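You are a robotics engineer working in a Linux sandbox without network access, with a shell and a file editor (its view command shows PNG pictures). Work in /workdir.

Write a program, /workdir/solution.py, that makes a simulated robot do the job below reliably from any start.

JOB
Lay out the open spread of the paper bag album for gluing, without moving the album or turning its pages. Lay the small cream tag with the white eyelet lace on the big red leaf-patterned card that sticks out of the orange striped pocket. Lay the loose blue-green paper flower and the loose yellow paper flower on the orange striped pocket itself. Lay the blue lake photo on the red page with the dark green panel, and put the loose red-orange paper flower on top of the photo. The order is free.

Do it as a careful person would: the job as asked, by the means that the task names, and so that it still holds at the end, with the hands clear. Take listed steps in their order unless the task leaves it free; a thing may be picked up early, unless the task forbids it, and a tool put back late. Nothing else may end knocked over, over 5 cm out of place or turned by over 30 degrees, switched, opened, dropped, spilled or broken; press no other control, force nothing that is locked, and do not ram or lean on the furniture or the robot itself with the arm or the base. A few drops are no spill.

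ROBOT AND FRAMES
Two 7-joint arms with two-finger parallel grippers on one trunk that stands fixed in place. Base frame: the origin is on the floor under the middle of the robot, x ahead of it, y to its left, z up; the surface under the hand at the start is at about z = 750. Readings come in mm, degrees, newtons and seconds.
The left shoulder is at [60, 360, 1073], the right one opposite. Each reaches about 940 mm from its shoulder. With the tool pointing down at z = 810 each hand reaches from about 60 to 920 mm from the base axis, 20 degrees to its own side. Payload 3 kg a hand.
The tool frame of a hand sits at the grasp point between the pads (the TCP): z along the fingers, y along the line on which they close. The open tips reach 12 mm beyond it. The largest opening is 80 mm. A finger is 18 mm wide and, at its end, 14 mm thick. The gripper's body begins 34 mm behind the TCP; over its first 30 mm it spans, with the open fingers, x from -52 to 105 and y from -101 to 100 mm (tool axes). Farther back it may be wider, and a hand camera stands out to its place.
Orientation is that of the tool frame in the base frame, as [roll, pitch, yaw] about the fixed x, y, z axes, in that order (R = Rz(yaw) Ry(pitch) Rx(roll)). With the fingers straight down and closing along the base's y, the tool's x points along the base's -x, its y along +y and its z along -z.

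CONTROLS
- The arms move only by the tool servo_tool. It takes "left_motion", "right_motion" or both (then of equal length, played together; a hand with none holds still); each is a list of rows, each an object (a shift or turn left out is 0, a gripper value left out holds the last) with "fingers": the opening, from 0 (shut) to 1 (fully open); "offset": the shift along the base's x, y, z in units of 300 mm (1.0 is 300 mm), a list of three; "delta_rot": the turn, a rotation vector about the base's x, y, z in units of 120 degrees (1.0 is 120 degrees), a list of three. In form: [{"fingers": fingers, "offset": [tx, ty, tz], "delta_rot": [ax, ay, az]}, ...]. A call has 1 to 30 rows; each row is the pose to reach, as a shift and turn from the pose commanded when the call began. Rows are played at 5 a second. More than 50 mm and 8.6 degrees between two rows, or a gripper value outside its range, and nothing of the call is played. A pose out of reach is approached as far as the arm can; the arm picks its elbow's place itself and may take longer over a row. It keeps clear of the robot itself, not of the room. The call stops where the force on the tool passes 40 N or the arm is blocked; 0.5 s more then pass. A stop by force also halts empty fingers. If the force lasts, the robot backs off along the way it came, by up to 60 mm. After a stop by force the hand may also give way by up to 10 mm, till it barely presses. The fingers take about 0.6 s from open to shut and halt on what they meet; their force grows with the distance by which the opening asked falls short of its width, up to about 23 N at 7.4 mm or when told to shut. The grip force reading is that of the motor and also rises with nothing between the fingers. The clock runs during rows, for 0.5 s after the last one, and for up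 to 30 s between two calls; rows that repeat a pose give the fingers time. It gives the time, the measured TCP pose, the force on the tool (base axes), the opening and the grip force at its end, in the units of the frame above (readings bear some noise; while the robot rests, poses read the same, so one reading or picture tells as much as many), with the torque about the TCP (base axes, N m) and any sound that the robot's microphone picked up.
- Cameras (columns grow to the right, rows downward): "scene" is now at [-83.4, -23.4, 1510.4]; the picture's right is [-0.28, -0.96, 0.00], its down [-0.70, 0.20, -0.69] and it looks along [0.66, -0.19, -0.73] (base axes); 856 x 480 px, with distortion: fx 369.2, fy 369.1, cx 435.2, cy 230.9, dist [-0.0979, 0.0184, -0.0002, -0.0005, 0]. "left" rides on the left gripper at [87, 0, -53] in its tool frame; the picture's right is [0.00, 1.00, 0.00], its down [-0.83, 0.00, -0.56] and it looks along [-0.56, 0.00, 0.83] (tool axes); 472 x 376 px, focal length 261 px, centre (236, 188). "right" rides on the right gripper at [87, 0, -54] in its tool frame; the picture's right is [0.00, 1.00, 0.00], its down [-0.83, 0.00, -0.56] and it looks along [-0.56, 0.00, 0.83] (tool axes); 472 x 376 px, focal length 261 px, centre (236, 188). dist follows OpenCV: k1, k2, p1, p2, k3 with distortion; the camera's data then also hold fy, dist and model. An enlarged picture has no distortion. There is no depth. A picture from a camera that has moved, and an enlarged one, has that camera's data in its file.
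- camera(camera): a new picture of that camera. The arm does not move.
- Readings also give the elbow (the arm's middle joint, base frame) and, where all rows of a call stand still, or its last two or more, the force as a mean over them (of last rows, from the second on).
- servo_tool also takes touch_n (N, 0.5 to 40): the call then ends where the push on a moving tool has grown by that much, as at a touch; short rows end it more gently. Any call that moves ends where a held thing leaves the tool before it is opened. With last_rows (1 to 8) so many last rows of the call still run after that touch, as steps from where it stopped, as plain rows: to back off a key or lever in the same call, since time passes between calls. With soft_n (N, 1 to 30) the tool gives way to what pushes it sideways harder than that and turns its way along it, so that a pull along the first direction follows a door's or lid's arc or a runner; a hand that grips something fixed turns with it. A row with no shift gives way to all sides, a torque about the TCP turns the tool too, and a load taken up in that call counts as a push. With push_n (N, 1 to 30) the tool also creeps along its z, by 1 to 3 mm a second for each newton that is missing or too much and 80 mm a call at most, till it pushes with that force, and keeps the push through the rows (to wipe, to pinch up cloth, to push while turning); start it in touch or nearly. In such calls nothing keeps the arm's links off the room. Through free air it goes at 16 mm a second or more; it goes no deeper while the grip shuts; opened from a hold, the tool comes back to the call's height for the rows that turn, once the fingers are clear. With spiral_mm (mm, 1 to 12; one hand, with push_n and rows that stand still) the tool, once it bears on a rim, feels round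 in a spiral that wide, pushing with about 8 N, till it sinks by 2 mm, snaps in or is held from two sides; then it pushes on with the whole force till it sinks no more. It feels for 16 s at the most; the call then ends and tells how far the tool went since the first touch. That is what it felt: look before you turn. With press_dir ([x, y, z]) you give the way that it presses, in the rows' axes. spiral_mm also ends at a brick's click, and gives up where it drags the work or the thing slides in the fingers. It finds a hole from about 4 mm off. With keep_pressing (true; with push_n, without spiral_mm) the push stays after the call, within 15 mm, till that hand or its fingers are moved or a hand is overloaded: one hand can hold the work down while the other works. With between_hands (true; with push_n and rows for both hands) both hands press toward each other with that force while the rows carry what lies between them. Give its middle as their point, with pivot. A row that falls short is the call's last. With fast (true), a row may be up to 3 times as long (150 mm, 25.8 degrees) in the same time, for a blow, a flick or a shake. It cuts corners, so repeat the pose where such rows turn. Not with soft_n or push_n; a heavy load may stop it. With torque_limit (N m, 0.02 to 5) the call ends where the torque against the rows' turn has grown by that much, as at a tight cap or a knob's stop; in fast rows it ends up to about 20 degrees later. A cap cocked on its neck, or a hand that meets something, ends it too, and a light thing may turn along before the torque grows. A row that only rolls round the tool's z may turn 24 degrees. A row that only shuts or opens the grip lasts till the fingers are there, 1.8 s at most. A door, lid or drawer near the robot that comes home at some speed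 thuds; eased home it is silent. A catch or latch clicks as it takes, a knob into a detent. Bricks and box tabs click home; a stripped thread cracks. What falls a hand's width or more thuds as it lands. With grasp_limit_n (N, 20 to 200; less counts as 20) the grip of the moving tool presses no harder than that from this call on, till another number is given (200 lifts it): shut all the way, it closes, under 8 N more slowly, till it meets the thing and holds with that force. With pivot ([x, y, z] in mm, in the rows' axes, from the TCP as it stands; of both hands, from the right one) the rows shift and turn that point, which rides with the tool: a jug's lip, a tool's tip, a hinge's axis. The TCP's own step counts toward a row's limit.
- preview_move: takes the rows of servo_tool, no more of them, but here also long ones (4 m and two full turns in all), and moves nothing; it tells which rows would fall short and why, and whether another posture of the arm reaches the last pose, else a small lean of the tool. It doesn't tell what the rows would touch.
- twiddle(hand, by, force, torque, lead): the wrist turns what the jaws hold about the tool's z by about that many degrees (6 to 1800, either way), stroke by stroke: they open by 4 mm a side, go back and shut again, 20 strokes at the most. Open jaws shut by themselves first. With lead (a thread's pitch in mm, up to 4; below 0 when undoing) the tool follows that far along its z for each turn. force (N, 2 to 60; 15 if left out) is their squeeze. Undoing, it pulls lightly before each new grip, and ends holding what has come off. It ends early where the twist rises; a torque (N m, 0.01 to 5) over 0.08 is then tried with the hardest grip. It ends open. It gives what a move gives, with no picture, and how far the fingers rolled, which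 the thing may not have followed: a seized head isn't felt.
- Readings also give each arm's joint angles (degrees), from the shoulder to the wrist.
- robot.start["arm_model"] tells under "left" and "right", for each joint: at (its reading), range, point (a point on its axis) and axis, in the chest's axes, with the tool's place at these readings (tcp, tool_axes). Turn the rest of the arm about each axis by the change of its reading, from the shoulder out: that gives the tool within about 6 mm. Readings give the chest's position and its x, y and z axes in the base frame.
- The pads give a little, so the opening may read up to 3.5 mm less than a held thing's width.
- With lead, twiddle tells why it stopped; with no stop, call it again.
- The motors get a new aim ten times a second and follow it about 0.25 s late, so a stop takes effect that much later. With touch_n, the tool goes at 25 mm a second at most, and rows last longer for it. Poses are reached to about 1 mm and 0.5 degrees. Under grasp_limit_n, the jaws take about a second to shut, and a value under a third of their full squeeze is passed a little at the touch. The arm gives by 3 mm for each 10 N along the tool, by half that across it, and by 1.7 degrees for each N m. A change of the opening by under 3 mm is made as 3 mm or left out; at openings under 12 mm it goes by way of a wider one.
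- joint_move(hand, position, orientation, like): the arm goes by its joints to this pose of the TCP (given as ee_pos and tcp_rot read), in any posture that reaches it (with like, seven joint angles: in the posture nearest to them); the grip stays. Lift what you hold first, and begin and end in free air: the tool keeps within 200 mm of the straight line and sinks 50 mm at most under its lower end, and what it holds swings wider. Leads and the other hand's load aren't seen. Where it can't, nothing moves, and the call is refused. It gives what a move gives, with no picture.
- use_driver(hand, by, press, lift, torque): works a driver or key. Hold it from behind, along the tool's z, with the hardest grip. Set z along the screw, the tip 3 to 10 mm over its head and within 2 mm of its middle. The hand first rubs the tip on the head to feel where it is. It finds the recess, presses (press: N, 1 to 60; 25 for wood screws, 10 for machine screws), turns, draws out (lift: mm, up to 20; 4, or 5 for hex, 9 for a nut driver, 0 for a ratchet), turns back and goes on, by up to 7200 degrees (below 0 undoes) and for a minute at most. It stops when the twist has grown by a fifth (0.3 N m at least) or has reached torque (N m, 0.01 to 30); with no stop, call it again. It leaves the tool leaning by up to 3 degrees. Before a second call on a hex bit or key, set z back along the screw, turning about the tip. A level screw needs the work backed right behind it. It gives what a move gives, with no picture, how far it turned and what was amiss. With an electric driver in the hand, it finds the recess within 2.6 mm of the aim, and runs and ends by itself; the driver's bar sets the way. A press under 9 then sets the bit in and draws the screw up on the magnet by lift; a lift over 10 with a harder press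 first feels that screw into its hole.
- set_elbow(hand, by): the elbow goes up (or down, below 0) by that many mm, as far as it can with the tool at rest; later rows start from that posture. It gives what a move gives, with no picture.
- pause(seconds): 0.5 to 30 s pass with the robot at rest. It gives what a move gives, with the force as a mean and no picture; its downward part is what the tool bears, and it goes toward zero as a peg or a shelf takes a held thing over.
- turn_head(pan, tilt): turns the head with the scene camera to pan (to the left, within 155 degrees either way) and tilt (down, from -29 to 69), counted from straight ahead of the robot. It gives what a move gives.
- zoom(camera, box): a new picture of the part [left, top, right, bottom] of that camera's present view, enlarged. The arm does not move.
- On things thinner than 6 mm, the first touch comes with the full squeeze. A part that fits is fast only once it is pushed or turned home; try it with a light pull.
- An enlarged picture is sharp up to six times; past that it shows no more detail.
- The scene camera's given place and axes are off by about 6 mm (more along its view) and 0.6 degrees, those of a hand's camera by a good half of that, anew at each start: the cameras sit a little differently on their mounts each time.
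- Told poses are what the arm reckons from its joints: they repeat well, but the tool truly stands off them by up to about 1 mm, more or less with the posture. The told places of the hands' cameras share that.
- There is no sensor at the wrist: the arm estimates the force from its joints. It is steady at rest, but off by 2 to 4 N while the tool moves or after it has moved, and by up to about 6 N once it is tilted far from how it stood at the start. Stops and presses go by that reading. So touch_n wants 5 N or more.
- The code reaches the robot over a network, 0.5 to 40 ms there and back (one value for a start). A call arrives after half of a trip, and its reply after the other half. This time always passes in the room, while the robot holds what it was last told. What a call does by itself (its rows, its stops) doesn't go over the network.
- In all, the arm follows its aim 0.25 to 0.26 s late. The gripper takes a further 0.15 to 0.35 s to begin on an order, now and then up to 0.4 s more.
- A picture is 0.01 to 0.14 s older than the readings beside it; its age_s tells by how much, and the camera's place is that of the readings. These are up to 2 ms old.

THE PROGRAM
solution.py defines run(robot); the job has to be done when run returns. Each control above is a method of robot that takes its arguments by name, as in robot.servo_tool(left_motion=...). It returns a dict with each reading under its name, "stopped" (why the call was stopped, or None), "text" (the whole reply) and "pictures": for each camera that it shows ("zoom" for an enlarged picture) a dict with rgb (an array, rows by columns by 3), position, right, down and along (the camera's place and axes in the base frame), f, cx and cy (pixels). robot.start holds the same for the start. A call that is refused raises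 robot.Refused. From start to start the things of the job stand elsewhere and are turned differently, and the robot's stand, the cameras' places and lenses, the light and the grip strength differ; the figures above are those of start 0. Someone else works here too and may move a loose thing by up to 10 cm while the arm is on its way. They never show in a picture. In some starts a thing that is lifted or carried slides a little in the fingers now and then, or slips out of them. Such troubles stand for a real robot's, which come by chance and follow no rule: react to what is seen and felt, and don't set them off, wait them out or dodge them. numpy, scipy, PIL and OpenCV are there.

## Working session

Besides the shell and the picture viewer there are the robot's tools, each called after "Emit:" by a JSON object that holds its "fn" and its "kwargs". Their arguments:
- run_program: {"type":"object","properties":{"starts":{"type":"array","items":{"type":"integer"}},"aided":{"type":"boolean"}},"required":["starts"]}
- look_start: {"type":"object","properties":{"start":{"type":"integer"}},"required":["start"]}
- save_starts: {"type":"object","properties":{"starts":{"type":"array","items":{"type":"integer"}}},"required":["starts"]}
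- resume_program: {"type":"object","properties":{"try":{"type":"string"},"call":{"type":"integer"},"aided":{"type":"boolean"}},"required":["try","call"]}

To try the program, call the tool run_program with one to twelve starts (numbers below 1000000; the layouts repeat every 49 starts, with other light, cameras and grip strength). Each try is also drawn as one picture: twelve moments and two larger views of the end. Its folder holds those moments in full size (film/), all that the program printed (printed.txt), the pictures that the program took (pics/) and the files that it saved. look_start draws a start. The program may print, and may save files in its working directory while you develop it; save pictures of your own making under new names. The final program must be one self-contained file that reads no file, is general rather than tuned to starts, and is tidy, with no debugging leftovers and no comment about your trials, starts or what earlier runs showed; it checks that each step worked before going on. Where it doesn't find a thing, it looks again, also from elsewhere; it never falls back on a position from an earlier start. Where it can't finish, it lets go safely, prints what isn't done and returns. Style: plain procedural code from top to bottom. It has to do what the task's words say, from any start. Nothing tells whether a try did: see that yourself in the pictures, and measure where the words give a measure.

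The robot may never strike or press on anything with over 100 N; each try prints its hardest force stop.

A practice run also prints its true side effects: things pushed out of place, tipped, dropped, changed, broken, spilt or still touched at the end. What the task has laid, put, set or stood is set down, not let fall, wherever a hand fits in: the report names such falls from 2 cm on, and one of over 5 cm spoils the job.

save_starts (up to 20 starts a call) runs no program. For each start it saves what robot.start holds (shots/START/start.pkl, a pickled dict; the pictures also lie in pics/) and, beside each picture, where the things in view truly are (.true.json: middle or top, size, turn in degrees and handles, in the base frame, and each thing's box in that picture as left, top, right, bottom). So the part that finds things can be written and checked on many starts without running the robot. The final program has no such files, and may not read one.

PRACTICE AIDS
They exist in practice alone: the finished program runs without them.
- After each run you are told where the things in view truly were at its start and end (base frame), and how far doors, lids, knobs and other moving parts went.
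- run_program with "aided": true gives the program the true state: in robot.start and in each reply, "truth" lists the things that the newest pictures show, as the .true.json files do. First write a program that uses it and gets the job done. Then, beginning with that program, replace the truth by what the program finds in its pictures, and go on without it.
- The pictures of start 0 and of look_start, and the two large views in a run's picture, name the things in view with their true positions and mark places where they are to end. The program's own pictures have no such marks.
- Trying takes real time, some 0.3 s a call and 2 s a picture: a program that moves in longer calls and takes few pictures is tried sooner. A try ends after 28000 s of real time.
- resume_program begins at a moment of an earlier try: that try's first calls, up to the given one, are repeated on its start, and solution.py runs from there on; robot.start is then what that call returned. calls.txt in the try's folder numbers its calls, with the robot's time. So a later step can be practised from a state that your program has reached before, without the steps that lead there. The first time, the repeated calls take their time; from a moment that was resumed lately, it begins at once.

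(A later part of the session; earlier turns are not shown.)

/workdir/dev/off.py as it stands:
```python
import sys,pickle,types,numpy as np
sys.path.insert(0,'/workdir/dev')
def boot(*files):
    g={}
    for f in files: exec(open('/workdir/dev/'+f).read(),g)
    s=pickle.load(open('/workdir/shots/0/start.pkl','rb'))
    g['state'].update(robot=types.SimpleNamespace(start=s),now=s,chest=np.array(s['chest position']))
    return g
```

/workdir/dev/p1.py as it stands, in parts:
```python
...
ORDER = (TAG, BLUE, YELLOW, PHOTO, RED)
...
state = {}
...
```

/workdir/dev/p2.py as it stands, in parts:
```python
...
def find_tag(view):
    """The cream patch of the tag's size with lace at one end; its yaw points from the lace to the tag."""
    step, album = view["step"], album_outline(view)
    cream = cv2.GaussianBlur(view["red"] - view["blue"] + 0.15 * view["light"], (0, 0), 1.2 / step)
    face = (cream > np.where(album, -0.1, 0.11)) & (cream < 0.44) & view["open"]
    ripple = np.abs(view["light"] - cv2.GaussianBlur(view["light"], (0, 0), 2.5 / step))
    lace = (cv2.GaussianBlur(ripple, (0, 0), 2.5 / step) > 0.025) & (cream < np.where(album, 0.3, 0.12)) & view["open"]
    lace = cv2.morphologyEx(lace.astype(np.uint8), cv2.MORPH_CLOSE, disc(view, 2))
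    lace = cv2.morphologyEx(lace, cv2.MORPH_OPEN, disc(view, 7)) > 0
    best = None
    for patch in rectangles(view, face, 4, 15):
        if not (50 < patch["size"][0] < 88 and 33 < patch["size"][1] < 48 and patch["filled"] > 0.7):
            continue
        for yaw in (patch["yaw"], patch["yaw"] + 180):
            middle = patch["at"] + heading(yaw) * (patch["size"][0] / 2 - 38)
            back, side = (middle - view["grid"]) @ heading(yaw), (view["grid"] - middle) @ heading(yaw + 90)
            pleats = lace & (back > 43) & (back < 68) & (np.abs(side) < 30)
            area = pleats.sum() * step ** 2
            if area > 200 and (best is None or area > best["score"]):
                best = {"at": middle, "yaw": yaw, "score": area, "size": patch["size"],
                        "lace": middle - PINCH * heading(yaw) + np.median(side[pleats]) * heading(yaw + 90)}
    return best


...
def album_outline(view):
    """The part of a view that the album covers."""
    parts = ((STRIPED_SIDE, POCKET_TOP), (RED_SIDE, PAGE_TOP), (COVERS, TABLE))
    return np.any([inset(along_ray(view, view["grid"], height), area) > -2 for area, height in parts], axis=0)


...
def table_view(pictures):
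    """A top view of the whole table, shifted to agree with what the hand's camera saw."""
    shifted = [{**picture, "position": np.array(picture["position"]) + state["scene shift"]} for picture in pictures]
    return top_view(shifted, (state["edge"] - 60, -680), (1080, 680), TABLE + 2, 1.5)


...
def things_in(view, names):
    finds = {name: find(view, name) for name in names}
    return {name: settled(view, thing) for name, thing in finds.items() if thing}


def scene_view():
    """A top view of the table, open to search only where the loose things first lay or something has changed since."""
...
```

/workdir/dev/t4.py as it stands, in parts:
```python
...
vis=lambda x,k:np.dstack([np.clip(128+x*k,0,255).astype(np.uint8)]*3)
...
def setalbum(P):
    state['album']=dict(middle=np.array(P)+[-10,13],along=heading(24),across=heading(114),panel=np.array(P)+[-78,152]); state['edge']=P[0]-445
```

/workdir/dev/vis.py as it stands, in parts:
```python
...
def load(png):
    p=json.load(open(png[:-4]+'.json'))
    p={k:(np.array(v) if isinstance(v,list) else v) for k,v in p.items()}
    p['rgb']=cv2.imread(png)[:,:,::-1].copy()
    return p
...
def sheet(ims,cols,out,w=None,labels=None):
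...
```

```bash
cd /workdir && cat dev/p3.py dev/dbg.py dev/build.sh dev/t4.py
```

```text
# ---------------------------------------------------------------- planning

def corners(photo):
    return np.array([photo["at"] + long * heading(photo["yaw"]) + short * heading(photo["yaw"] + 90)
                     for long in (-51, 51) for short in (-38, 38)])


def in_place(name, things):
    thing = things.get(name)
    if thing is None or thing["on"] == TABLE:
        return False
    if name == TAG:
        return inset(thing["at"], CARD) > 15
    if name == PHOTO:
        return inset(corners(thing), PAGE).min() > -8
    if name == RED:
        if not in_place(PHOTO, things):
            return False
        offset, yaw = thing["at"] - things[PHOTO]["at"], things[PHOTO]["yaw"]
        return abs(offset @ heading(yaw)) < 37 and abs(offset @ heading(yaw + 90)) < 24
    other = things.get(YELLOW if name == BLUE else BLUE)
    return inset(thing["at"], POCKET) > 13 and not (name == YELLOW and other and apart(other["at"], thing["at"]) < 28)


def goals_for(name, things):
    """Places on the album for the tag or a flower, as (point, height), the best first."""
    if name == TAG:
        return [(from_album(along, -90), CARD_TOP) for along in (4, -6, -16)]
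    if name == RED:
        return [(things[PHOTO]["at"], PAGE_TOP + 0.5)]
    other = things.get(YELLOW if name == BLUE else BLUE)
    if other is None or inset(other["at"], POCKET) < -10:
        return [(from_album(along, -3), POCKET_TOP) for along in (24, 14, 4, -5)]
    taken = to_album(other["at"])[0]
    spots = [along for along in (taken - 46, taken + 46, taken - 41, taken + 41) if abs(along) < 60]
    return [(from_album(along, -3), POCKET_TOP) for along in spots]


def to_path(xy, photo):
    """How far a point is from the way that the photo will slide."""
    turning_place = np.array([state["edge"] + 75, SCOOP_Y])
    way = np.vstack([np.linspace(photo["at"], turning_place, 40), np.linspace(turning_place, turning_place - [65, 0], 5)])
    return np.linalg.norm(way - xy, axis=1).min()


def free_spots(name, things):
    """Clear places on the table that both hands reach, off the photo's way, as (point, height)."""
    spots = [np.array([state["edge"] + x, y]) for y in (-110, -40, 30, 100, -180, 170) for x in (130, 190, 80)]
    others = [(thing["at"], 125 if other in (TAG, PHOTO) else 70) for other, thing in things.items() if other != name]
    sliding = PHOTO in things and name == RED and not in_place(PHOTO, things)
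    return [(spot, TABLE) for spot in spots
            if all(apart(spot, place) > room + 40 * (name == TAG) for place, room in others)
            and inset(spot, COVERS) < -60 and not (sliding and to_path(spot, things[PHOTO]) < 115)]


def finger_room(name, things, aim):
    """The least distance from the open fingers and the dipping camera to anything else that stands up."""
    fingers = [aim[:2] + side * heading(aim[3] + 90) for side in (-34, 34)]
    rooms = [25.0]
    for other, thing in things.items():
        if other not in (name, PHOTO):
            rooms += [apart(finger, thing.get("lace", thing["at"])) - (42 if other == TAG else 30) for finger in fingers]
    if things[name]["on"] == TABLE:
        rooms += [-inset(finger, COVERS) - 12 for finger in fingers]
        if aim[4:] @ heading(aim[3]) > 3:
            rooms.append(-inset(aim[:2] - 105 * heading(aim[3]), COVERS) - 45)
    return min(rooms)


def flower_grasp(hand, name, things, lean):
    """The reachable pose over a flower that leaves the fingers most room, leaning like the pose it is laid in."""
    thing = things[name]
    options = []
    for spin in range(-90, 91, 15):
        for rank, tilt in enumerate((min(lean, 12), 0, 15, -12, -22)):
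            aim = pose(thing["at"], thing["on"] + tip_depth(tilt) + 1, azimuth(hand, thing["at"]) + spin, tilt)
            options.append((min(finger_room(name, things, aim), 10) - abs(spin) / 30 - rank, aim))
    options.sort(key=lambda option: -option[0])
    return next((aim for _, aim in options[:40] if reaches(hand, aim, moved(aim, z=50))), None)


def flower_release(hand, goals):
    """The pose that lays a flower on the best goal within reach, and what it costs."""
    spine = bearing(state["album"]["along"])
    for limit in (20, 25, 30):
        for rank, (xy, height) in enumerate(goals):
            yaw = azimuth(hand, xy) if height == TABLE else np.clip(wrap(azimuth(hand, xy), spine), spine - 25, spine + 25)
            for lean in range(0, 11 if height == TABLE else limit + 1, 5):
                aim = pose(xy, height + tip_depth(lean) + 2, yaw, lean)
                if reaches(hand, moved(aim, *(6 * heading(yaw)), 30)):
                    return aim, lean + 6 * rank
    return None, np.inf


def tag_grasp(hand, tag, roll):
    for lean in (0, -8, 8, -15, 15):
        aim = pose(tag["lace"], tag["on"] + tip_depth(lean) + 1, tag["yaw"] + roll, lean)
        if reaches(hand, aim, moved(aim, z=50)):
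            return aim
    return None


def tag_release(hand, goals, roll):
    """The poses that set the hanging tag's tip down and draw it back till it lies flat, and what they cost."""
    spine = bearing(state["album"]["along"])
    for limit in (20, 25, 30):
        for rank, (xy, height) in enumerate(goals):
            yaw = azimuth(hand, xy) if height == TABLE else np.clip(wrap(azimuth(hand, xy), spine), spine - 15, spine + 15)
            for lean in range(0, 11 if height == TABLE else limit + 1, 5):
                way = [pose(xy + ahead * heading(yaw), height + tip_depth(lean) + up, yaw + roll, lean, yaw)
                       for ahead, up in ((8, 98), (4, 80), (-22, 60), (-42, 34), (-53, 12), (-55, 5))]
                if reaches(hand, moved(way[0], *(6 * heading(yaw))), way[-1]):
                    return way, lean + 6 * rank
    return None, np.inf


def plan(hand, name, things, goals):
    """How one hand would take the tag or a flower and lay it on one of the goals, or None."""
    if name != TAG:
        release, cost = flower_release(hand, goals)
        grasp = None if release is None else flower_grasp(hand, name, things, np.linalg.norm(release[4:]))
        return None if grasp is None else {"hand": hand, "grasp": grasp, "release": [release], "cost": cost}
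    options = []
    for roll in (0, 180):
        grasp = tag_grasp(hand, things[TAG], roll)
        release, cost = (None, np.inf) if grasp is None else tag_release(hand, goals, roll)
        if release is not None:
            cost += 3 * np.linalg.norm(grasp[4:]) + roll / 9
            options.append({"hand": hand, "grasp": grasp, "release": release, "cost": cost})
    return min(options, key=lambda option: option["cost"], default=None)


def best_plan(name, things, goals):
    options = [option for option in (plan(hand, name, things, goals) for hand in SIDE) if option]
    return min(options, default=None,
               key=lambda option: option["cost"] + apart(option["grasp"], shoulder(option["hand"])) / 100)


# ---------------------------------------------------------------- the tag and the flowers

def hover_over(name, things, goals, chosen):
    """Look at a thing from above, come down, and see that it still lies between the open fingers."""
    hand = chosen["hand"]
    park(other_hand(hand))
    for _ in range(4):
        fly(hand, lookout(hand, things[name].get("lace", things[name]["at"]), things[name]["on"] + 130, chosen["grasp"][3]))
        before = things[name]
        things[name], _ = look_closely(hand, name, before)
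        chosen = plan(hand, name, things, goals)
        if chosen is None:
            raise Trouble("the %s has moved out of the %s hand's reach" % (name, hand))
        if apart(before["at"], things[name]["at"]) > 40:
            continue
        move(hand, moved(chosen["grasp"], z=75), moved(chosen["grasp"], z=28), width=46 if name == TAG else 52)
        check, _ = look_closely(hand, name, things[name])
        if apart(check["at"], things[name]["at"]) < 9 and abs(wrap(check.get("yaw", 0) - things[name].get("yaw", 0))) < 10:
            return chosen
        things[name] = check
    raise Trouble("the %s does not stay in one place" % name)


def pick_up(name, chosen):
    """Touch the surface beside a flower or the tag's lace with the fingertips and shut them just above it."""
    hand, grasp = chosen["hand"], chosen["grasp"]
    move(hand, moved(grasp, z=9), step=10)
    touch = feel_down(hand, grasp)
    move(hand, np.r_[grasp[:2], touch[2] + 0.9, grasp[3:]])
    set_fingers(hand, 0, grasp_limit_n=200 if name == TAG else 20)
    state["holding"] = hand
    if not holds(hand, name):
        raise Trouble("the fingers did not catch the %s" % name)


def holds(hand, name):
    low, high = {TAG: (0.4, 12), PHOTO: (0.1, 4)}.get(name, (26, 40))
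    return low < opening(hand) < high


def carry(hand, name, to, height):
    """Lift the load to a height and take it over to a pose."""
    now = hand_pose(hand)
    outward = heading(azimuth(hand, now)) * np.clip(345 - apart(now, shoulder(hand)), 0, 30)
    move(hand, moved(now, z=20), moved(now, *outward, max(height - now[2], 25)), step=12)
    move(hand, np.r_[to[:2], max(height, to[2]), to[3:]], step=20, swing=6)
    if not holds(hand, name):
        raise Trouble("the %s slipped out of the fingers" % name)


def lay(name, things, goals, chosen):
    """Take the tag or a flower to one of the goals and set it down there."""
    chosen = hover_over(name, things, goals, chosen)
    hand, release = chosen["hand"], chosen["release"]
    pick_up(name, chosen)
    if name == TAG:
        carry(hand, name, release[0], POCKET_TOP + 110)
        move(hand, *release, step=8)
    else:
        carry(hand, name, release[0], POCKET_TOP + 40)
        move(hand, moved(release[0], z=10), step=10)
        move(hand, moved(feel_down(hand, release[0], slack=7), z=0.5))
    set_fingers(hand, 40 if name == TAG else 46)
    state["holding"] = None
    move(hand, moved(hand_pose(hand), z=30), step=10)


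def place(name, things, aside=False):
    """Lay a thing on its goal; where no one hand can, or it is only to go aside, lay it on a free spot instead."""
    for goals in [free_spots(name, things)] if aside else [goals_for(name, things), free_spots(name, things)]:
        chosen = best_plan(name, things, goals)
        if chosen:
            note("plan", chosen)
            return lay(name, things, goals, chosen)
    raise Trouble("neither hand can move the %s" % name)


# ---------------------------------------------------------------- the photo

def drag(start, end, width):
    """Press both fingertips on the photo and slide it from one pose of the hand to another."""
    now = hand_pose("left")
    move("left", np.r_[start[:2], min(now[2], start[2] + 60), start[3:]], moved(start, z=8), width=width)
    feel_down("left", start)
    servo("left", [hand_pose("left")] * 2, push_n=12)
    aims = track("left", [np.r_[end[:2], hand_pose("left")[2], end[3:]]], 5.0, 2.5)
    for first in range(0, len(aims), 27):
        now = hand_pose("left")
        stopped = servo("left", [now] * 3 + [np.r_[aim[:2], now[2], aim[3:]] for aim in aims[first:first + 27]], push_n=12)
        if stopped:
            raise Trouble(stopped)
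    move("left", moved(hand_pose("left"), z=25), step=10)


def slide_to_edge(photo):
    """Slide the photo till one short side juts out over the table's edge; gives its place there."""
    park("right")
    fly("left", lookout("left", photo["at"], TABLE + 130, wrap(photo["yaw"] - 90, -90, 180)))
    for _ in range(9):
        photo, picture = look_closely("left", PHOTO, photo)
        (x, y), askew, z = photo["at"], wrap(photo["yaw"], 0, 180), TABLE + TIP + 1
        edge = state["edge"]
        if x < edge + 110:
            view = top_view([picture], (edge - 50, y - 140), (edge + 60, y + 140), TABLE)
            view["seen"] = view["seen"] & (np.abs(view["grid"][..., 1] - y) > 66)
            seen = find_edge(view)
            edge = state["edge"] = edge if seen is None else seen
            note("edge", seen)
        lined_up = abs(askew) < 12 and abs(y - SCOOP_Y) < 45 and x < edge + 110
        if lined_up and abs(askew) < 6 and x < edge + SCOOP_INSET + 5:
            return photo
        if lined_up or x < edge + 40:
            grip = photo["at"] + 12 * heading(askew)
            target = edge + SCOOP_INSET if lined_up else edge + 75
            drag(pose(grip, z, askew), pose((target + 12, y), z, 0 if lined_up else askew), 40)
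        else:
            yaws = [yaw for yaw in sorted((askew - 90, askew + 90, askew - 270), key=lambda yaw: abs(yaw + 90))
                    if abs(unwound("left", pose(photo["at"], z, yaw))[3] - yaw) < 1 and reaches("left", pose(photo["at"], z, yaw))]
            if not yaws:
                raise Trouble("the photo is out of the left hand's reach")
            drag(pose(photo["at"], z, yaws[0]), pose((edge + 75, SCOOP_Y), z, -90), 64)
        now = hand_pose("left")
        move("left", lookout("left", now[:2], TABLE + 130, now[3]))
        photo = {**photo, "at": now[:2]}
    raise Trouble("the photo would not slide to the table's edge")


def edgewise(tip, toward, pitch, back):
    """The pose with one finger above the other that points along toward and down by pitch at tip, back mm away."""
    aim = pose(tip, tip[2], toward - 90, 90 - pitch, toward)
    return moved(aim, *(-back * axes_of(aim)[:, 2]))


def under_rim(foot, toward, slope, pitch, width, lap):
    """The pose whose lower finger bears the photo's raised side, lap mm from its tip, with the other side at foot."""
    rim = foot + 102 * np.r_[-heading(toward) * np.cos(np.radians(slope)), np.sin(np.radians(slope))]
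    aim = edgewise(rim, toward, pitch, TIP - lap)
    return moved(aim, *(axes_of(aim)[:, 1] * width / 2))


def scoop(photo):
    """Slip the lower finger under the photo's jutting side, tip the photo up on it and shut the fingers on its faces."""
    toward = wrap(photo["yaw"], 0, 180)
    foot = np.r_[photo["at"] + 51 * heading(toward), TABLE + 0.5]
    ready, under = under_rim(foot, toward, 0, 38, 94, -8), under_rim(foot, toward, 0, 38, 94, 20)
    move("left", pose(ready[:2] + [30, 0], TABLE + 150, -90), moved(ready, z=70), width=80, step=20)
    move("left", ready, under, step=5, touch_n=8)
    for slope, width in ((0, 80), (8, 80), (16, 60), (23, 42), (30, 24), (36, 10)):
        move("left", under_rim(foot, toward, slope, 38, width, 20), step=6, width=width)
    set_fingers("left", 0, grasp_limit_n=200)
    state["holding"] = "left"
    if not holds("left", PHOTO):
        raise Trouble("the fingers did not catch the photo")
    move("left", moved(hand_pose("left"), 10, 0, 25), step=10)


def lay_photo():
    """Stand the photo's free side on the red page, lower the held side on the lower finger and draw that away."""
    across = np.r_[state["album"]["across"], 0]
    foot, toward = np.r_[state["album"]["panel"], PAGE_TOP] - 51 * across, bearing(-across)
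    standing = edgewise(foot, toward, 48, 94)
    move("left", edgewise(np.array([state["edge"] + 130, 80, TABLE + 40]), 0, 80, 94), step=20, swing=6)
    move("left", edgewise(foot + [-30, 0, 40] + 40 * across, toward, 75, 94), moved(standing, z=15), step=20, swing=6)
    if not holds("left", PHOTO):
        raise Trouble("the photo slipped out of the fingers")
    servo("left", track("left", [standing], 2.0, 2.0), touch_n=5)
    state["holding"] = None
    for slope, pitch, width in ((44, 50, 12), (38, 52, 24), (32, 54, 36), (26, 54, 48), (20, 54, 60), (15, 54, 72), (10, 54, 80)):
        aim = under_rim(foot, toward, slope, pitch, width, 20 if slope > 40 else 12)
        move("left", aim, step=8, width=width)
    move("left", moved(aim, *(25 * across)), step=3)
    move("left", moved(aim, *(55 * across + 80 * UP)))
    move("left", pose(hand_pose("left")[:2], 900, toward - 70))


def place_photo(things):
    photo = things[PHOTO]
    if photo["on"] != TABLE:
        raise Trouble("the photo lies askew on the album")
    for name in (TAG, BLUE, YELLOW, RED):
        if name in things and things[name]["on"] == TABLE and to_path(things[name]["at"], photo) < 95:
            return place(name, things, aside=True)
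    scoop(slide_to_edge(photo))
    lay_photo()


# ---------------------------------------------------------------- the job

def let_go():
    """Set down whatever a hand still holds, open it and lift both hands clear."""
    hand = state.get("holding")
    if hand and 0.1 < opening(hand) < 42:
        now = hand_pose(hand)
        servo(hand, track(hand, [np.r_[now[:2], TABLE + TIP, now[3:]]], 3.0, 3.0), touch_n=5)
    if hand:
        set_fingers(hand, 50)
    state["holding"] = None
    for hand in SIDE:
        rise(hand, 900)


def run(robot):
    state.clear()
    state.update(robot=robot, now=robot.start)
    undone, tries = list(ORDER), dict.fromkeys(ORDER, 0)
    try:
        learn_the_place()
        while True:
            things = survey()
            undone = [name for name in ORDER if not in_place(name, things)]
            due = [name for name in undone if name in things and tries[name] < 7 and (name != RED or PHOTO not in undone)]
            if not due:
                break
            name = due[0]
            tries[name] += 1
            try:
                if name == PHOTO:
                    place_photo(things)
                else:
                    place(name, things)
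            except (Trouble, robot.Refused) as trouble:
                print("%s: %s" % (name, trouble))
                let_go()
        park("left")
        park("right")
    except (Trouble, robot.Refused) as trouble:
        print("Stopped: %s" % trouble)
        let_go()
    print("Not done: " + ", ".join(undone) if undone else "All five things lie in their places.")


def trace(h):
    r=state['now']
    with open('trace.txt','a') as f:
        print(h[0],'t',r['clock'],r[h+'_ee_pos'],np.round(hand_pose(h)[3:]),'F',r[h+'_ft_force'],'w',r[h+'_gripper_width'],r[h+'_gripper_force'],'J',[int(j) for j in r[h+'_joint angles']],(r['stopped'] or '')[:150],[ (k,v) for k,v in r.items() if 'sound' in k or 'hear' in k or 'short' in k] or '',file=f)
        if 'truth' in r:
            print('      ',[(x['name'][-6:],[int(c) for c in x['centre']],x.get('yaw'),x.get('tilt')) for x in r['truth'] if x['name'] in('paper flower','lace tag','old lake photo') and np.linalg.norm(np.array(x['centre'])-r[h+'_ee_pos'])<130],file=f)
def note(what,x):
    def fmt(v):
        if isinstance(v,dict): return '{'+' '.join(f'{k}:{fmt(u)}' for k,u in v.items())+'}'
        if isinstance(v,list): return fmt(v[0])
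        if isinstance(v,(np.ndarray,float,np.floating)): return str(np.round(np.array(v,float),1 if np.ndim(v) else 2))
        return str(v)
    with open('trace.txt','a') as f: print('##',what,fmt(x),file=f)
cd /workdir && cat dev/p1.py dev/p2.py dev/p3.py dev/dbg.py > solution.py && python3 -c "import solution"
import sys,time; sys.path.insert(0,'dev')
from off import *
from vis import ortho,sheet,load
for _f in ('p1.py','p2.py','p3.py'): exec(open('/workdir/dev/'+_f).read())
_s=pickle.load(open('/workdir/shots/0/start.pkl','rb')); state.update(robot=types.SimpleNamespace(start=_s),now=_s); note=lambda *a:None
np.set_printoptions(precision=1,suppress=True,linewidth=200)
vis=lambda x,k:np.dstack([np.clip(128+x*k,0,255).astype(np.uint8)]*3)
def panels(f,c,z,half=90,step=1.0):
    p=load(f); c=np.array(c,float); v=top_view([p],c-half,c+half,z,step)
    return np.hstack([ortho(p,c,z,(half,half),step)[::-1,::-1],vis(v['red'],200),vis(v['blue'],200),vis(v['light'],150),vis(v['red']-v['blue']-0.2,400)])[::-1,::-1].copy()
def setalbum(P):
    state['album']=dict(middle=np.array(P)+[-10,13],along=heading(24),across=heading(114),panel=np.array(P)+[-78,152]); state['edge']=P[0]-445
```

```bash
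cd /workdir && ls runs/ && ls runs/012*/ && ls runs/012*/*/pics | head -80 | tr '\n' ' '; cat dev/t1.py; cat dev/vis.py
```

```text
003_start0
004_start0
005_start0
006_start0
007_start0
008_start0
009_start0
010_start0
011_start1
011_start11
011_start12
011_start13
011_start14
011_start18
011_start2
011_start20
011_start24
011_start3
011_start5
011_start8
012_start0
013_start0
014_start0
calls.txt
film
film.png
pics
printed.txt
solution.py
trace.txt
import sys,time; sys.path.insert(0,'dev')
from off import *
globals().update(boot('p1.py','p2.py'))
np.set_printoptions(precision=1,suppress=True,linewidth=200)
for s in (1,2,3,5,8,12,13,14,18,20):
    data,T=pickle.load(open(f'runs/011_start{s}/data.pkl','rb'))
    G=lambda n:[x for x in T if x['name']==n]
    P=np.array(G("striped album page")[0]["centre"][:2]); state["album"]=dict(middle=P+[-10,13],along=heading(24),across=heading(114)); state["edge"]=P[0]-445; o=f'{s}:'
    for w,c,p in data:
        if c=='scene': continue
        ctr=np.array(p['position'])+np.array(p['along'])*(752-p['position'][2])/p['along'][2]
        if w=='flower':
            f=np.array(min(G('paper flower'),key=lambda x:np.linalg.norm(x['centre']-ctr))['centre'][:2])
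            v=top_view([p],f-45,f+45,753.5)
            r=[find_flower(v,n) for n in(BLUE,YELLOW,RED)]
            o+=f' {c[0]}'+''.join(f"{'BYR'[i]}{x['at']-f}{x['score']:.2f}" for i,x in enumerate(r) if x)
        if w=='tag':
            t=G('lace tag')[0]; f=np.array(t['centre'][:2]); r=find_tag(top_view([p],f-150,f+150,751))
            o+=f" tag{r['at']-f} {wrap(r['yaw']+180-t['yaw']):.0f} {r['score']:.0f} {r['size']}" if r else ' NO TAG'
        if w=='photo':
            t=G('old lake photo')[0]; f=np.array(t['centre'][:2]); r=find_photo(top_view([p],f-150,f+150,750.5))
            o+=f"\n    photo{r['at']-f} {wrap(r['yaw']-t['yaw'],0,180):.1f} {r['size']} {r['filled']:.2f}" if r else ' NO PHOTO'
        if w=='album':
            r=find_album([p],P-[250,250],P+[150,330])
            o+=f" alb{r['middle']-P} {bearing(r['along']):.1f} {r['panel']-P}" if r else ' NO ALBUM'
        if w=='edge':
            r=find_edge(top_view([p],(P[0]-445-60,-80),(P[0]-445+100,120),750))
            o+=f" edge {r-P[0]+445:.1f}" if r else ' NO EDGE'
    print(o)
    t0=time.time()
    z=[p for w,c,p in data if w=='zoom']; v=top_view(z,(280,-620),(1000,650),750,1.5)
    o='      scene'
    for n in ORDER:
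        r=find(v,n); tr=G({TAG:'lace tag',PHOTO:'old lake photo'}.get(n,'paper flower'))
        o+=f" {n[0]}{min([r['at']-x['centre'][:2] for x in tr],key=np.linalg.norm)}{r.get('score',0):.2f}" if r else f' NO {n}'
    r=find_album(z,(500,-400),(1050,400)); o+=f" alb{r['middle']-P} {bearing(r['along']):.1f}" if r else ' NO ALBUM'
    print(o,f'{time.time()-t0:.1f}s')
import numpy as np, cv2, pickle, json, glob, sys
sys.path.insert(0,'/workdir/dev')
from lib0 import project
def load(png):
    p=json.load(open(png[:-4]+'.json'))
    p={k:(np.array(v) if isinstance(v,list) else v) for k,v in p.items()}
    p['rgb']=cv2.imread(png)[:,:,::-1].copy()
    return p
def ortho(p,c,z,half=(100,100),res=0.4,yaw=0):
    """top view, x up, y left"""
    a=np.arange(half[0],-half[0],-res); b=np.arange(half[1],-half[1],-res)
    A,B=np.meshgrid(a,b,indexing='ij'); cs,sn=np.cos(np.radians(yaw)),np.sin(np.radians(yaw))
    X=np.stack([c[0]+A*cs-B*sn,c[1]+A*sn+B*cs,np.full_like(A,z)],-1)
    uv=project(p,X.reshape(-1,3)).reshape(len(a),len(b),2).astype(np.float32)
    return cv2.remap(p['rgb'],uv[...,0]-0.5,uv[...,1]-0.5,cv2.INTER_CUBIC)
def sheet(ims,cols,out,w=None,labels=None):
    ims=[i if w is None else cv2.resize(i,(w,int(i.shape[0]*w/i.shape[1])),interpolation=cv2.INTER_AREA if w<i.shape[1] else cv2.INTER_CUBIC) for i in ims]
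    H=max(i.shape[0] for i in ims); W=max(i.shape[1] for i in ims)
    rows=(len(ims)+cols-1)//cols; S=np.zeros((rows*H,cols*W,3),np.uint8)
    for k,i in enumerate(ims):
        i=np.ascontiguousarray(i)
        if labels: cv2.putText(i,str(labels[k]),(3,14),0,0.45,(0,255,0),1)
        S[k//cols*H:k//cols*H+i.shape[0],k%cols*W:k%cols*W+i.shape[1]]=i
    cv2.imwrite(out,S[:,:,::-1])
if __name__=='__main__':
    fs=sorted(glob.glob(sys.argv[1]+'/pics/*.png')); fs=[f for f in fs if '/000_' not in f]
    if len(sys.argv)>4: fs=eval('fs['+sys.argv[4]+']')
    sheet([load(f)['rgb'] for f in fs],int(sys.argv[2]),'/workdir/tmp/s.png',int(sys.argv[3]),[f.split('/')[-1] for f in fs])ls: cannot access 'runs/012*/*/pics': No such file or directory
```

```bash
cd /workdir && cat > dev/t5.py <<'E'
exec(open('/workdir/dev/t4.py').read())
import glob
d='runs/012_start0/pics/'
fs=sorted(glob.glob(d+'*zoom*.png')); print([f.split('/')[-1] for f in fs])
setalbum((818,-88)); state['scene shift']=np.zeros(3)
def L(k):
    i=[j for j,f in enumerate(fs) if int(f.split('/')[-1][:3])==k][0]
    return [load(f) for f in fs[i:i+3]]
first=L(6)
v=table_view(first); v['open']=v['seen']&~album_outline(v)
state['first pictures']=first; state['first finds']=things_in(v,ORDER)
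ims=[]
for k in (35,72,267):
    scene_pictures=lambda:L(k)
    v=scene_view()
    print(k,{n:(t['at'],t['on'],round(float(t.get('score',0)),2),t.get('size')) for n,t in things_in(v,ORDER).items()})
    g=v['grid']; m=(np.abs(g[...,0]-830)<130)&(np.abs(g[...,1]+130)<130)
    r=np.flatnonzero(m.any(1)); c=np.flatnonzero(m.any(0)); S=np.s_[r[0]:r[-1],c[0]:c[-1]]
    ims.append(np.hstack([vis(v['light'][S],150),vis((v['red']-v['blue']+.15*v['light'])[S],300),vis(v['open'][S]*1.0,100)])[::-1,::-1].copy())
sheet(ims,1,'tmp/s.png',1000)
E
python3 dev/t5.py
```

```text
['006_zoom.png', '007_zoom.png', '008_zoom.png', '013_zoom.png', '014_zoom.png', '015_zoom.png', '035_zoom.png', '036_zoom.png', '037_zoom.png', '072_zoom.png', '073_zoom.png', '074_zoom.png', '080_zoom.png', '081_zoom.png', '082_zoom.png', '116_zoom.png', '117_zoom.png', '118_zoom.png', '155_zoom.png', '156_zoom.png', '157_zoom.png', '172_zoom.png', '173_zoom.png', '174_zoom.png', '190_zoom.png', '191_zoom.png', '192_zoom.png', '207_zoom.png', '208_zoom.png', '209_zoom.png', '225_zoom.png', '226_zoom.png', '227_zoom.png', '242_zoom.png', '243_zoom.png', '244_zoom.png', '250_zoom.png', '251_zoom.png', '252_zoom.png', '267_zoom.png', '268_zoom.png', '269_zoom.png']
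35 {'tag': (array([ 778.8, -166.7]), 750.0, 1273.5, array([61. , 37.6])), 'blue-green flower': (array([495.8,  12.8]), 750.0, 0.99, None), 'yellow flower': (array([ 432.1, -152.9]), 750.0, 0.89, None), 'photo': (array([600.7, 124.4]), 750.0, 0.0, array([98.2, 74.2])), 'red-orange flower': (array([ 514., -179.]), 750.0, 0.98, None)}
72 {'tag': (array([ 779.6, -164.5]), 750.0, 1487.25, array([63.3, 37.1])), 'blue-green flower': (array([834.7, -59.8]), 788.0, 0.99, None), 'yellow flower': (array([ 432. , -153.1]), 750.0, 0.89, None), 'photo': (array([600.7, 124.3]), 750.0, 0.0, array([98.3, 74.1])), 'red-orange flower': (array([ 514., -179.]), 750.0, 0.98, None)}
267 {'tag': (array([ 778.1, -164.9]), 750.0, 1442.25, array([63.4, 37.8])), 'blue-green flower': (array([835. , -59.9]), 788.0, 0.99, None), 'yellow flower': (array([794.7, -77.4]), 788.0, 0.84, None), 'photo': (array([386.5,  11.5]), 750.0, 0.0, array([99., 72.])), 'red-orange flower': (array([ 514., -179.]), 750.0, 0.98, None)}
```

View /workdir/tmp/s.png

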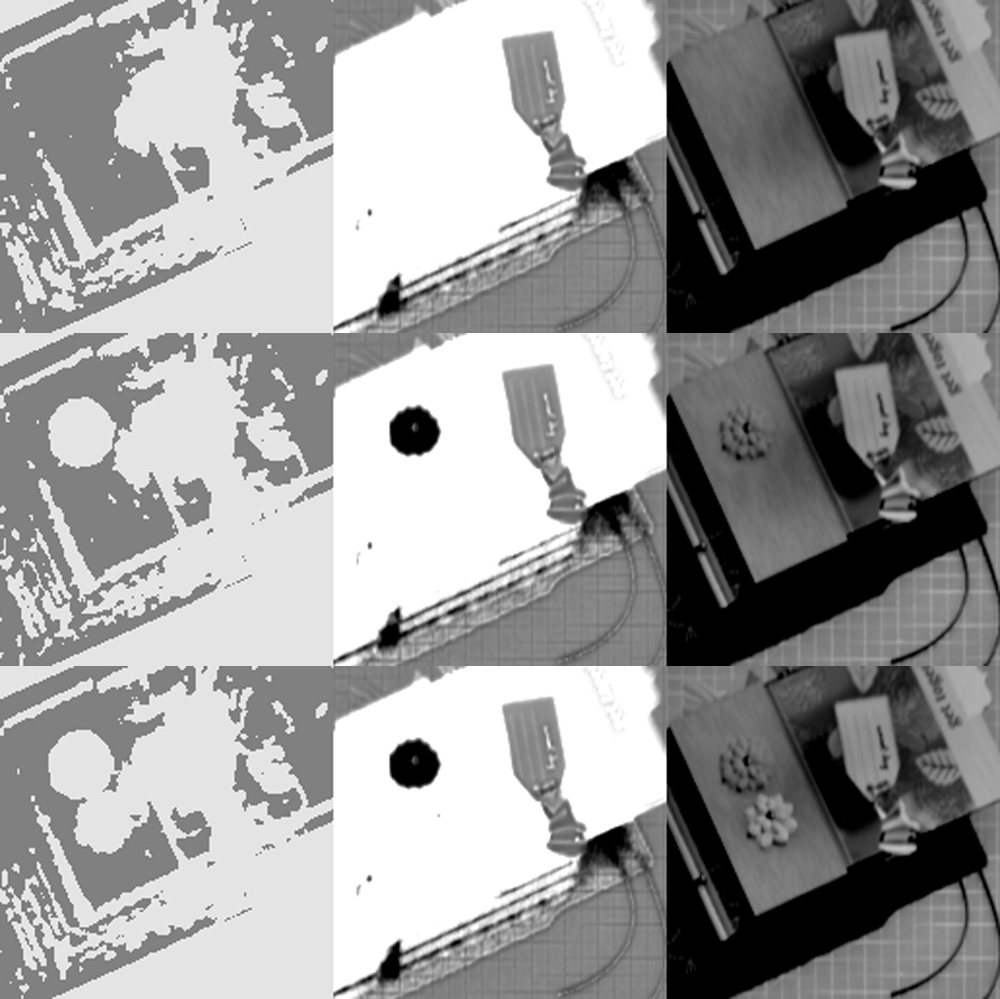

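```bash
cd /workdir && python3 - <<'E'
s=open('dev/p2.py').read()
s=s.replace('''    face = (cream > np.where(album, -0.1, 0.11)) & (cream < 0.44) & view["open"]
''','''    pale = view["open"] & (view["light"] > np.where(album, -0.35, -0.7))
    face = (cream > np.where(album, -0.1, 0.11)) & (cream < 0.44) & pale
''')
open('dev/p2.py','w').write(s)
E
python3 dev/t5.py | tail -3 | cut -c1-110; python3 dev/t1.py | cut -c1-220; sh dev/build.sh
```

```text
35 {'tag': (array([ 850.4, -151.1]), 785.0, 546.75, array([68.3, 41.9])), 'blue-green flower': (array([495.8, 
72 {'tag': (array([ 850.4, -151.1]), 785.0, 549.0, array([68.3, 41.9])), 'blue-green flower': (array([834.7, -
267 {'tag': (array([ 850.1, -151.1]), 785.0, 555.75, array([69.3, 41.4])), 'blue-green flower': (array([835. ,
1: rY[-3.4 -0.2]0.92 tag[-0.1  1.6] 1 938 [63.6 41.9] alb[-9.2 12.7] 23.2 [-80.  154.4] lB[1.8 0.5]1.00 lR[1.  0.3]0.95
    photo[3.  0.6] 0.4 [94.9 69.4] 0.87 alb[-8.7 14.9] 24.0 [-77.8 151.1] edge 5.5
      scene t[ 2.3 -8.1]895.50 b[ 6.  -1.5]0.99 y[ 3.9 -6.6]0.87 p[ 4.9 -1.4]0.00 r[ 5.  -2.7]0.97 alb[-2.7  8.2] 23.7 0.4s
2: rY[0.6 3.4]0.88 rR[0. 2.]0.97 tag[1.1 3. ] 1 920 [63.7 41.2] alb[-8.5 14.7] 23.8 [-76.  154.2] lB[-0.7  3.9]0.99R[42.9 41.4]0.64
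    photo[0.9 3. ] 0.4 [99.6 73. ] 0.87 alb[-9.6 16.3] 23.7 [-80.  157.2] edge 49.5
      scene t[ 0.6 14.9]855.00 b[ 3.2 16. ]1.00 y[ 0.5 17.5]0.81 p[ 1.2 14.5]0.00 r[ 2.  16.3]0.93 alb[-13.3  27.9] 23.7 0.4s
3: tag[ 1.6 -0.5] -1 927 [63.5 41.4] alb[-8.8 12.9] 23.9 [-78.3 153. ] lB[-1.   0.6]0.99 lY[-2.2  0.2]0.90 lR[-1.2  1.2]0.98
    photo[-0.1  0.3] 0.1 [99.1 72.9] 0.87 alb[-11.7  12.9] 23.7 [-80.7 153.2] edge 0.5
      scene NO tag b[17.   6.2]0.99 y[12.4  3.9]0.89 p[16.2  7.2]0.00 r[13.  5.]0.98 alb[ 0.9 14.2] 23.6 0.3s
5: rR[-0.3  0.1]0.96 tag[-0.7  0.6] 0 946 [72.  42.5] alb[-9.3 11. ] 23.3 [-76.7 154.4] lB[-0.8 -2.2]1.00 lY[-0.9 -0.3]0.86
    photo[-0.5 -2.1] 0.7 [96.6 70.9] 0.88 alb[-14.8  11.6] 24.0 [-79.8 148.9] edge 61.5
      scene t[-2.3 -0.5]913.50 b[-4.5 -3.5]0.99 y[-3.9 -1.4]0.86 NO photo r[-3.8 -0.5]0.94 alb[-19.7  12.4] 24.1 0.3s
8: rB[-0.5 -3.8]0.99 rR[-1.1 -3.3]0.97 tag[-0.8 -2.2] 0 927 [62.9 40.6] alb[-11.9  10.3] 23.7 [-80.9 149. ] lY[-0.  -0.4]0.82
    photo[ 1.  -0.2] -0.1 [94.1 69.2] 0.87 alb[-16.4  12.6] 23.3 [-79.  148.8] edge 3.5
      scene NO tag b[5.8 7.2]0.64 y[1.3 7.2]0.92 p[-0.3  7.2]0.00 r[203.7 152.2]0.69 alb[-11.2  22.1] 24.0 0.3s
12: rY[ 1.5 -1.5]0.85 tag[2.8 1.8] 0 961 [61.6 40.4] alb[-6.1 11.2] 23.4 [-75.4 148.6] lB[ 1.5 -4.5]0.98 lR[ 1.7 -4.1]0.98
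    photo[ 5.3 -2.8] -0.2 [100.3  73.7] 0.87 alb[-2.6  8.6] 23.6 [-73.2 150.3] edge 4.5
      scene t[4.7 3.9]922.50 b[6.2 4.2]0.99 y[4.8 2.8]0.89 p[4.1 3.6]0.00 r[6.  4.5]0.97 alb[-4.4 16.9] 23.8 0.3s
13: rY[-1.9  0.9]0.89 rR[-2.  0.]0.97 tag[-0.8  0.7] 0 958 [61.8 40.7] alb[-9.8 12.9] 23.7 [-79.5 151.8] lB[ 0.4 -1. ]0.99
    photo[ 0.8 -1.2] -0.1 [98.2 72.2] 0.87 alb[-7.1 11.7] 23.7 [-76.9 151.9] edge 3.5
      scene t[ 331.3 -219.8]252.00 b[0.5 2. ]0.99 y[1.2 3.4]0.86 p[-0.7  1.6]0.00 r[1.2 3.2]0.96 alb[-11.4  15.3] 23.8 0.4s
14: rY[-0.3 -0.1]0.89 rR[0.4 0. ]0.95 tag[0.8 0.3] -1 900 [69.2 40.5] alb[-10.8  13.1] 24.0 [-78.  153.6] lB[2.2 0. ]0.99
    photo[ 4.  -0.5] 0.5 [97.5 71.8] 0.87 alb[-6.2 13. ] 24.0 [-76.  151.5] edge 5.5
      scene t[-6.5 -0.5]882.00 b[-2.  -2.5]0.98 y[-5.2 -1.2]0.86 p[-2.  -2.3]0.00 r[-4.  -1.6]0.96 alb[-20.4   9.1] 24.0 0.3s
18: rB[-3.5  1. ]1.00 rY[-3.5  2. ]0.89 tag[-0.4  4.3] -1 968 [61.8 39.8] alb[-10.5  15.7] 23.9 [-79.5 154.5] lR[-1.3 -2. ]0.93
    photo[-0. -3.] 0.4 [95.7 70.4] 0.88 alb[-16.9  10.5] 24.0 [-82.  146.5] edge 2.5
      scene t[ 10.4 -14.9]924.75 b[ 9.3 -4.7]0.99 y[10.8 -9.4]0.86 NO photo r[11.2 -2.8]0.96 alb[3.8 5.7] 24.3 0.3s
20: rY[-3.7  0.2]0.86 tag[-2.2 -1.2] 1 904 [68.5 40.5] alb[-13.6  13.3] 23.6 [-80.6 151.7] lB[1. 2.]0.99 lR[0.1 2.1]0.94
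    photo[1.6 1.6] -0.0 [96.2 70.9] 0.88 alb[-12.8  15. ] 24.0 [-78.2 153.1] edge 3.5
      scene t[-2.9 -3.2]873.00 b[ 0.5 -2. ]0.99 y[-3.8 -1.3]0.88 p[ 4.2 -2.5]0.00 r[ 0.  -3.2]0.96 alb[-13.7   7.3] 23.5 0.3s
```

```bash
cd /workdir && sed -i 's/if area > 200 and/if area > 320 and/' dev/p2.py && sh dev/build.sh
```

```text
(no output)
```

Emit:
{"fn": "run_program", "kwargs": {"starts": [0], "aided": true}}

```text
start 0: the program ran to its end; ended at 199 s after 142 calls; force stops 0; side effects: old photo on the floor; old photo was dropped, not set down; old lake photo was let fall 74 cm into its place; picture: runs/015_start0/film.png
truly, at the start (base frame, mm): paper flower middle [489.0, 13.0, 752.0], turned -59.0 degrees; striped album page middle [810.0, -83.0, 782.0], turned to -0.0 degrees (shut 0.0, open 180.0); lace tag middle [601.0, -426.0, 751.0], turned 179.0 degrees; floral pull-out card middle [854.0, -161.0, 784.0], turned -66.0 degrees; old lake photo middle [595.0, 125.0, 750.0], turned 76.0 degrees; red album page middle [744.0, 63.0, 766.0], turned to 180.5 degrees (shut 0.0, open 180.0); paper flower middle [427.0, -152.0, 752.0], turned 84.0 degrees; paper flower middle [508.0, -178.0, 752.0], turned 166.0 degrees; eyelet lace middle [547.0, -427.0, 754.0], its own corners [[574.0, -413.0, 759.0], [523.0, -409.0, 754.0], [519.0, -439.0, 755.0], [574.0, -443.0, 757.0]], 72% lying open; chipboard card middle [695.0, 295.0, 750.0], turned -87.0 degrees; album tie middle [743.0, 181.0, 752.0]; album tie middle [762.0, 174.0, 752.0]; journal card middle [735.0, 80.0, 766.0], turned 114.0 degrees; album cover middle [742.0, 63.0, 756.0], turned to 180.5 degrees (shut 0.0, open 180.0); chipboard card middle [790.0, 300.0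, 750.0], turned -94.0 degrees; rubber stamp middle [675.0, -525.0, 764.0], turned -84.0 degrees
truly, at the end (base frame, mm): paper flower middle [823.0, -59.0, 790.0], turned -81.0 degrees; striped album page middle [810.0, -82.0, 782.0], turned to -0.0 degrees (shut 0.0, open 180.0); lace tag middle [837.0, -135.0, 787.0], turned -161.0 degrees; floral pull-out card middle [854.0, -161.0, 784.0], turned -66.0 degrees; old lake photo middle [288.0, 55.0, 0.0], turned 151.0 degrees; red album page middle [744.0, 63.0, 766.0], turned to 180.5 degrees (shut 0.0, open 180.0); paper flower middle [785.0, -76.0, 790.0], turned 75.0 degrees; paper flower middle [508.0, -178.0, 752.0], turned 166.0 degrees; colored pencil middle [485.0, 684.0, 753.0], turned -117.0 degrees; colored pencil middle [498.0, 751.0, 753.0], turned -103.0 degrees; rubber stamp middle [675.0, -525.0, 764.0], turned -84.0 degrees; colored pencil middle [505.0, 795.0, 753.0], turned -97.0 degrees; torn blotted tag middle [678.0, 565.0, 750.0], turned -76.0 degrees; chipboard tag middle [685.0, 430.0, 750.0], turned -2.0 degrees; embosser crank middle [698.0, -790.0, 867.0], turned to 0.0 degrees (shut 0.0, open 1800.0); rubber stamp middle [735.0, -522.0, 764.0], turned -95.0 degrees
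truly, parts that move: striped album page turns from 0 (shut) to 180 (open) degrees: -0 at the start, -0 to -0 on the way, -0 at the end; red album page turns from 0 (shut) to 180 (open) degrees: 180.5 at the start, 180.5 to 180.5 on the way, 180.5 at the end; album cover turns from 0 (shut) to 180 (open) degrees: 180.5 at the start, 180.5 to 180.5 on the way, 180.5 at the end; embosser crank turns from 0 (shut) to 1800 (open) degrees: 0 at the start, 0 to 0 on the way, 0 at the end; olive album page turns from 0 (shut) to 180 (open) degrees: -0 at the start, -0 to -0 on the way, -0 at the end; brown album page turns from 0 (shut) to 180 (open) degrees: -0 at the start, -0 to -0 on the way, -0 at the end
photo: the fingers did not catch the photo
Not done: tag, photo, red-orange flower
```

```bash
cd /workdir && cat runs/015_start0/printed.txt; grep -n '' runs/015_start0/trace.txt | tail -48 | cut -c1-230
```

```text
photo: the fingers did not catch the photo
Not done: tag, photo, red-orange flower
165:       [(' photo', [442, 16, 750], 5.0, 0)]
166:l t 156.0 [458.0, 19.5, 763.1] [5. 0. 0.] F [-1.2, 0.7, 11.2] w 39.8 0.0 J [34, 30, 4, 130, -7, 19, 51]  
167:       [(' photo', [442, 16, 750], 5.0, 0)]
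168:l t 159.7 [396.9, 19.3, 763.2] [ 1. -0. -0.] F [4.6, -0.9, 9.6] w 39.8 0.1 J [37, 26, 5, 138, -9, 15, 52]  
169:       [(' photo', [381, 17, 750], 1.0, 0)]
170:l t 160.9 [395.4, 19.9, 783.5] [ 1. -0. -0.] F [0.2, -0.1, -0.8] w 40.1 0.2 J [36, 22, 7, 140, -8, 17, 51]  
171:       [(' photo', [381, 17, 750], 1.0, 0)]
172:l t 162.2 [394.8, 19.9, 880.2] [ 0.  0. -0.] F [0.9, 0.4, -0.7] w 40.1 0.0 J [34, 7, 10, 142, -2, 30, 47]  
173:       []
174:## look {photo:{at:[376.6  20.7] yaw:0.84 size:[97.3 71.7] filled:0.88}}
175:## edge 362.11
176:l t 167.0 [339.0, 19.5, 869.5] [-89.  52.   1.] F [1.3, 1.4, 1.1] w 79.9 0.0 J [40, 6, 21, 151, -99, 47, 60]  
177:       [(' photo', [381, 17, 750], 1.0, 0)]
178:l t 171.5 [361.3, 20.8, 783.3] [-89.  52.   1.] F [-0.4, 2.4, 0.6] w 79.9 0.0 J [40, 24, 18, 144, -111, 52, 71]  
179:       [(' photo', [383, 18, 761], 2.0, 32)]
180:l t 172.4 [356.8, 20.7, 776.3] [-89.  52.   1.] F [1.3, 1.9, 1.5] w 79.9 0.0 J [40, 25, 18, 144, -111, 53, 72]  
181:       []
182:l t 173.6 [356.6, 20.8, 791.5] [-89.  52.   1.] F [1.2, 2.0, -1.1] w 79.9 0.1 J [40, 22, 18, 145, -110, 52, 70]  [('heard', 'thud, thud')]
183:       []
184:l t 175.0 [354.1, 19.6, 797.9] [-89.  52.   1.] F [1.6, 1.2, -0.6] w 59.8 0.1 J [40, 21, 19, 145, -109, 52, 70]  
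185:       []
186:l t 176.2 [353.4, 20.7, 801.1] [-89.  52.   1.] F [1.5, 0.9, -0.7] w 42.2 0.2 J [40, 20, 19, 146, -108, 52, 69]  
187:       []
188:l t 177.5 [353.2, 20.6, 806.7] [-89.  52.   1.] F [1.2, 1.4, 0.7] w 24.1 0.0 J [40, 19, 19, 146, -108, 51, 69]  
189:       []
190:l t 178.7 [354.2, 19.8, 809.2] [-89.  52.   1.] F [0.6, 1.9, 0.5] w 9.9 0.0 J [40, 18, 19, 146, -108, 50, 68]  
191:       []
192:l t 179.8 [354.2, 19.8, 809.2] [-89.  52.   1.] F [0.6, 1.8, 0.4] w 0.0 18.1 J [40, 18, 19, 146, -108, 50, 68]  
193:       []
194:l t 181.2 [354.2, 19.8, 809.2] [-89.  52.   1.] F [0.7, 1.9, 0.5] w 49.6 0.0 J [40, 18, 19, 146, -108, 50, 68]  
195:       []
196:l t 182.5 [354.3, 20.5, 900.0] [-89.  51.   1.] F [0.8, 0.8, -0.2] w 49.6 0.0 J [38, 1, 20, 151, -96, 42, 54]  
197:       []
198:l t 185.4 [399.9, 540.2, 1020.0] [25.  0. -0.] F [1.4, -1.6, 1.0] w 49.6 0.0 J [-27, -25, 0, 152, 0, 52, -3]  
199:       []
200:r t 187.8 [422.3, -329.6, 999.9] [-0. -0. -0.] F [0.8, -2.0, -0.1] w 45.9 0.0 J [4, -27, 0, 157, 0, 49, 4]  
201:       []
202:r t 189.8 [592.3, -109.5, 999.9] [-0. -0.  0.] F [-0.7, -3.7, 0.4] w 45.9 0.1 J [24, 11, 0, 115, 0, 53, 25]  
203:       []
204:r t 192.2 [399.6, -540.4, 1020.7] [-25.  -0.   0.] F [0.2, 1.3, 0.5] w 45.9 0.2 J [-28, -25, 0, 152, 0, 52, -3]  
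205:       []
206:l t 195.1 [592.6, 130.5, 999.7] [ 0. -0. -0.] F [1.6, 0.6, 1.2] w 49.6 0.1 J [22, 9, 0, 116, 0, 53, 23]  
207:       []
208:l t 197.8 [422.0, 349.6, 1000.1] [ 0. -0. -0.] F [1.6, -0.1, 1.5] w 49.6 0.1 J [1, -27, 0, 157, 0, 50, 1]  
209:       []
210:## survey {blue-green flower:{at:[825.7 -54.2] score:0.99 on:788.0} yellow flower:{at:[786.3 -71.6] score:0.81 on:788.0} red-orange flower:{at:[ 506.3 -173.2] score:0.98 on:750.0}}
211:l t 199.4 [400.0, 540.1, 1020.4] [25.  0. -0.] F [2.2, -0.9, -0.6] w 49.6 0.0 J [-27, -25, 0, 152, 0, 52, -3]  
212:       []
```

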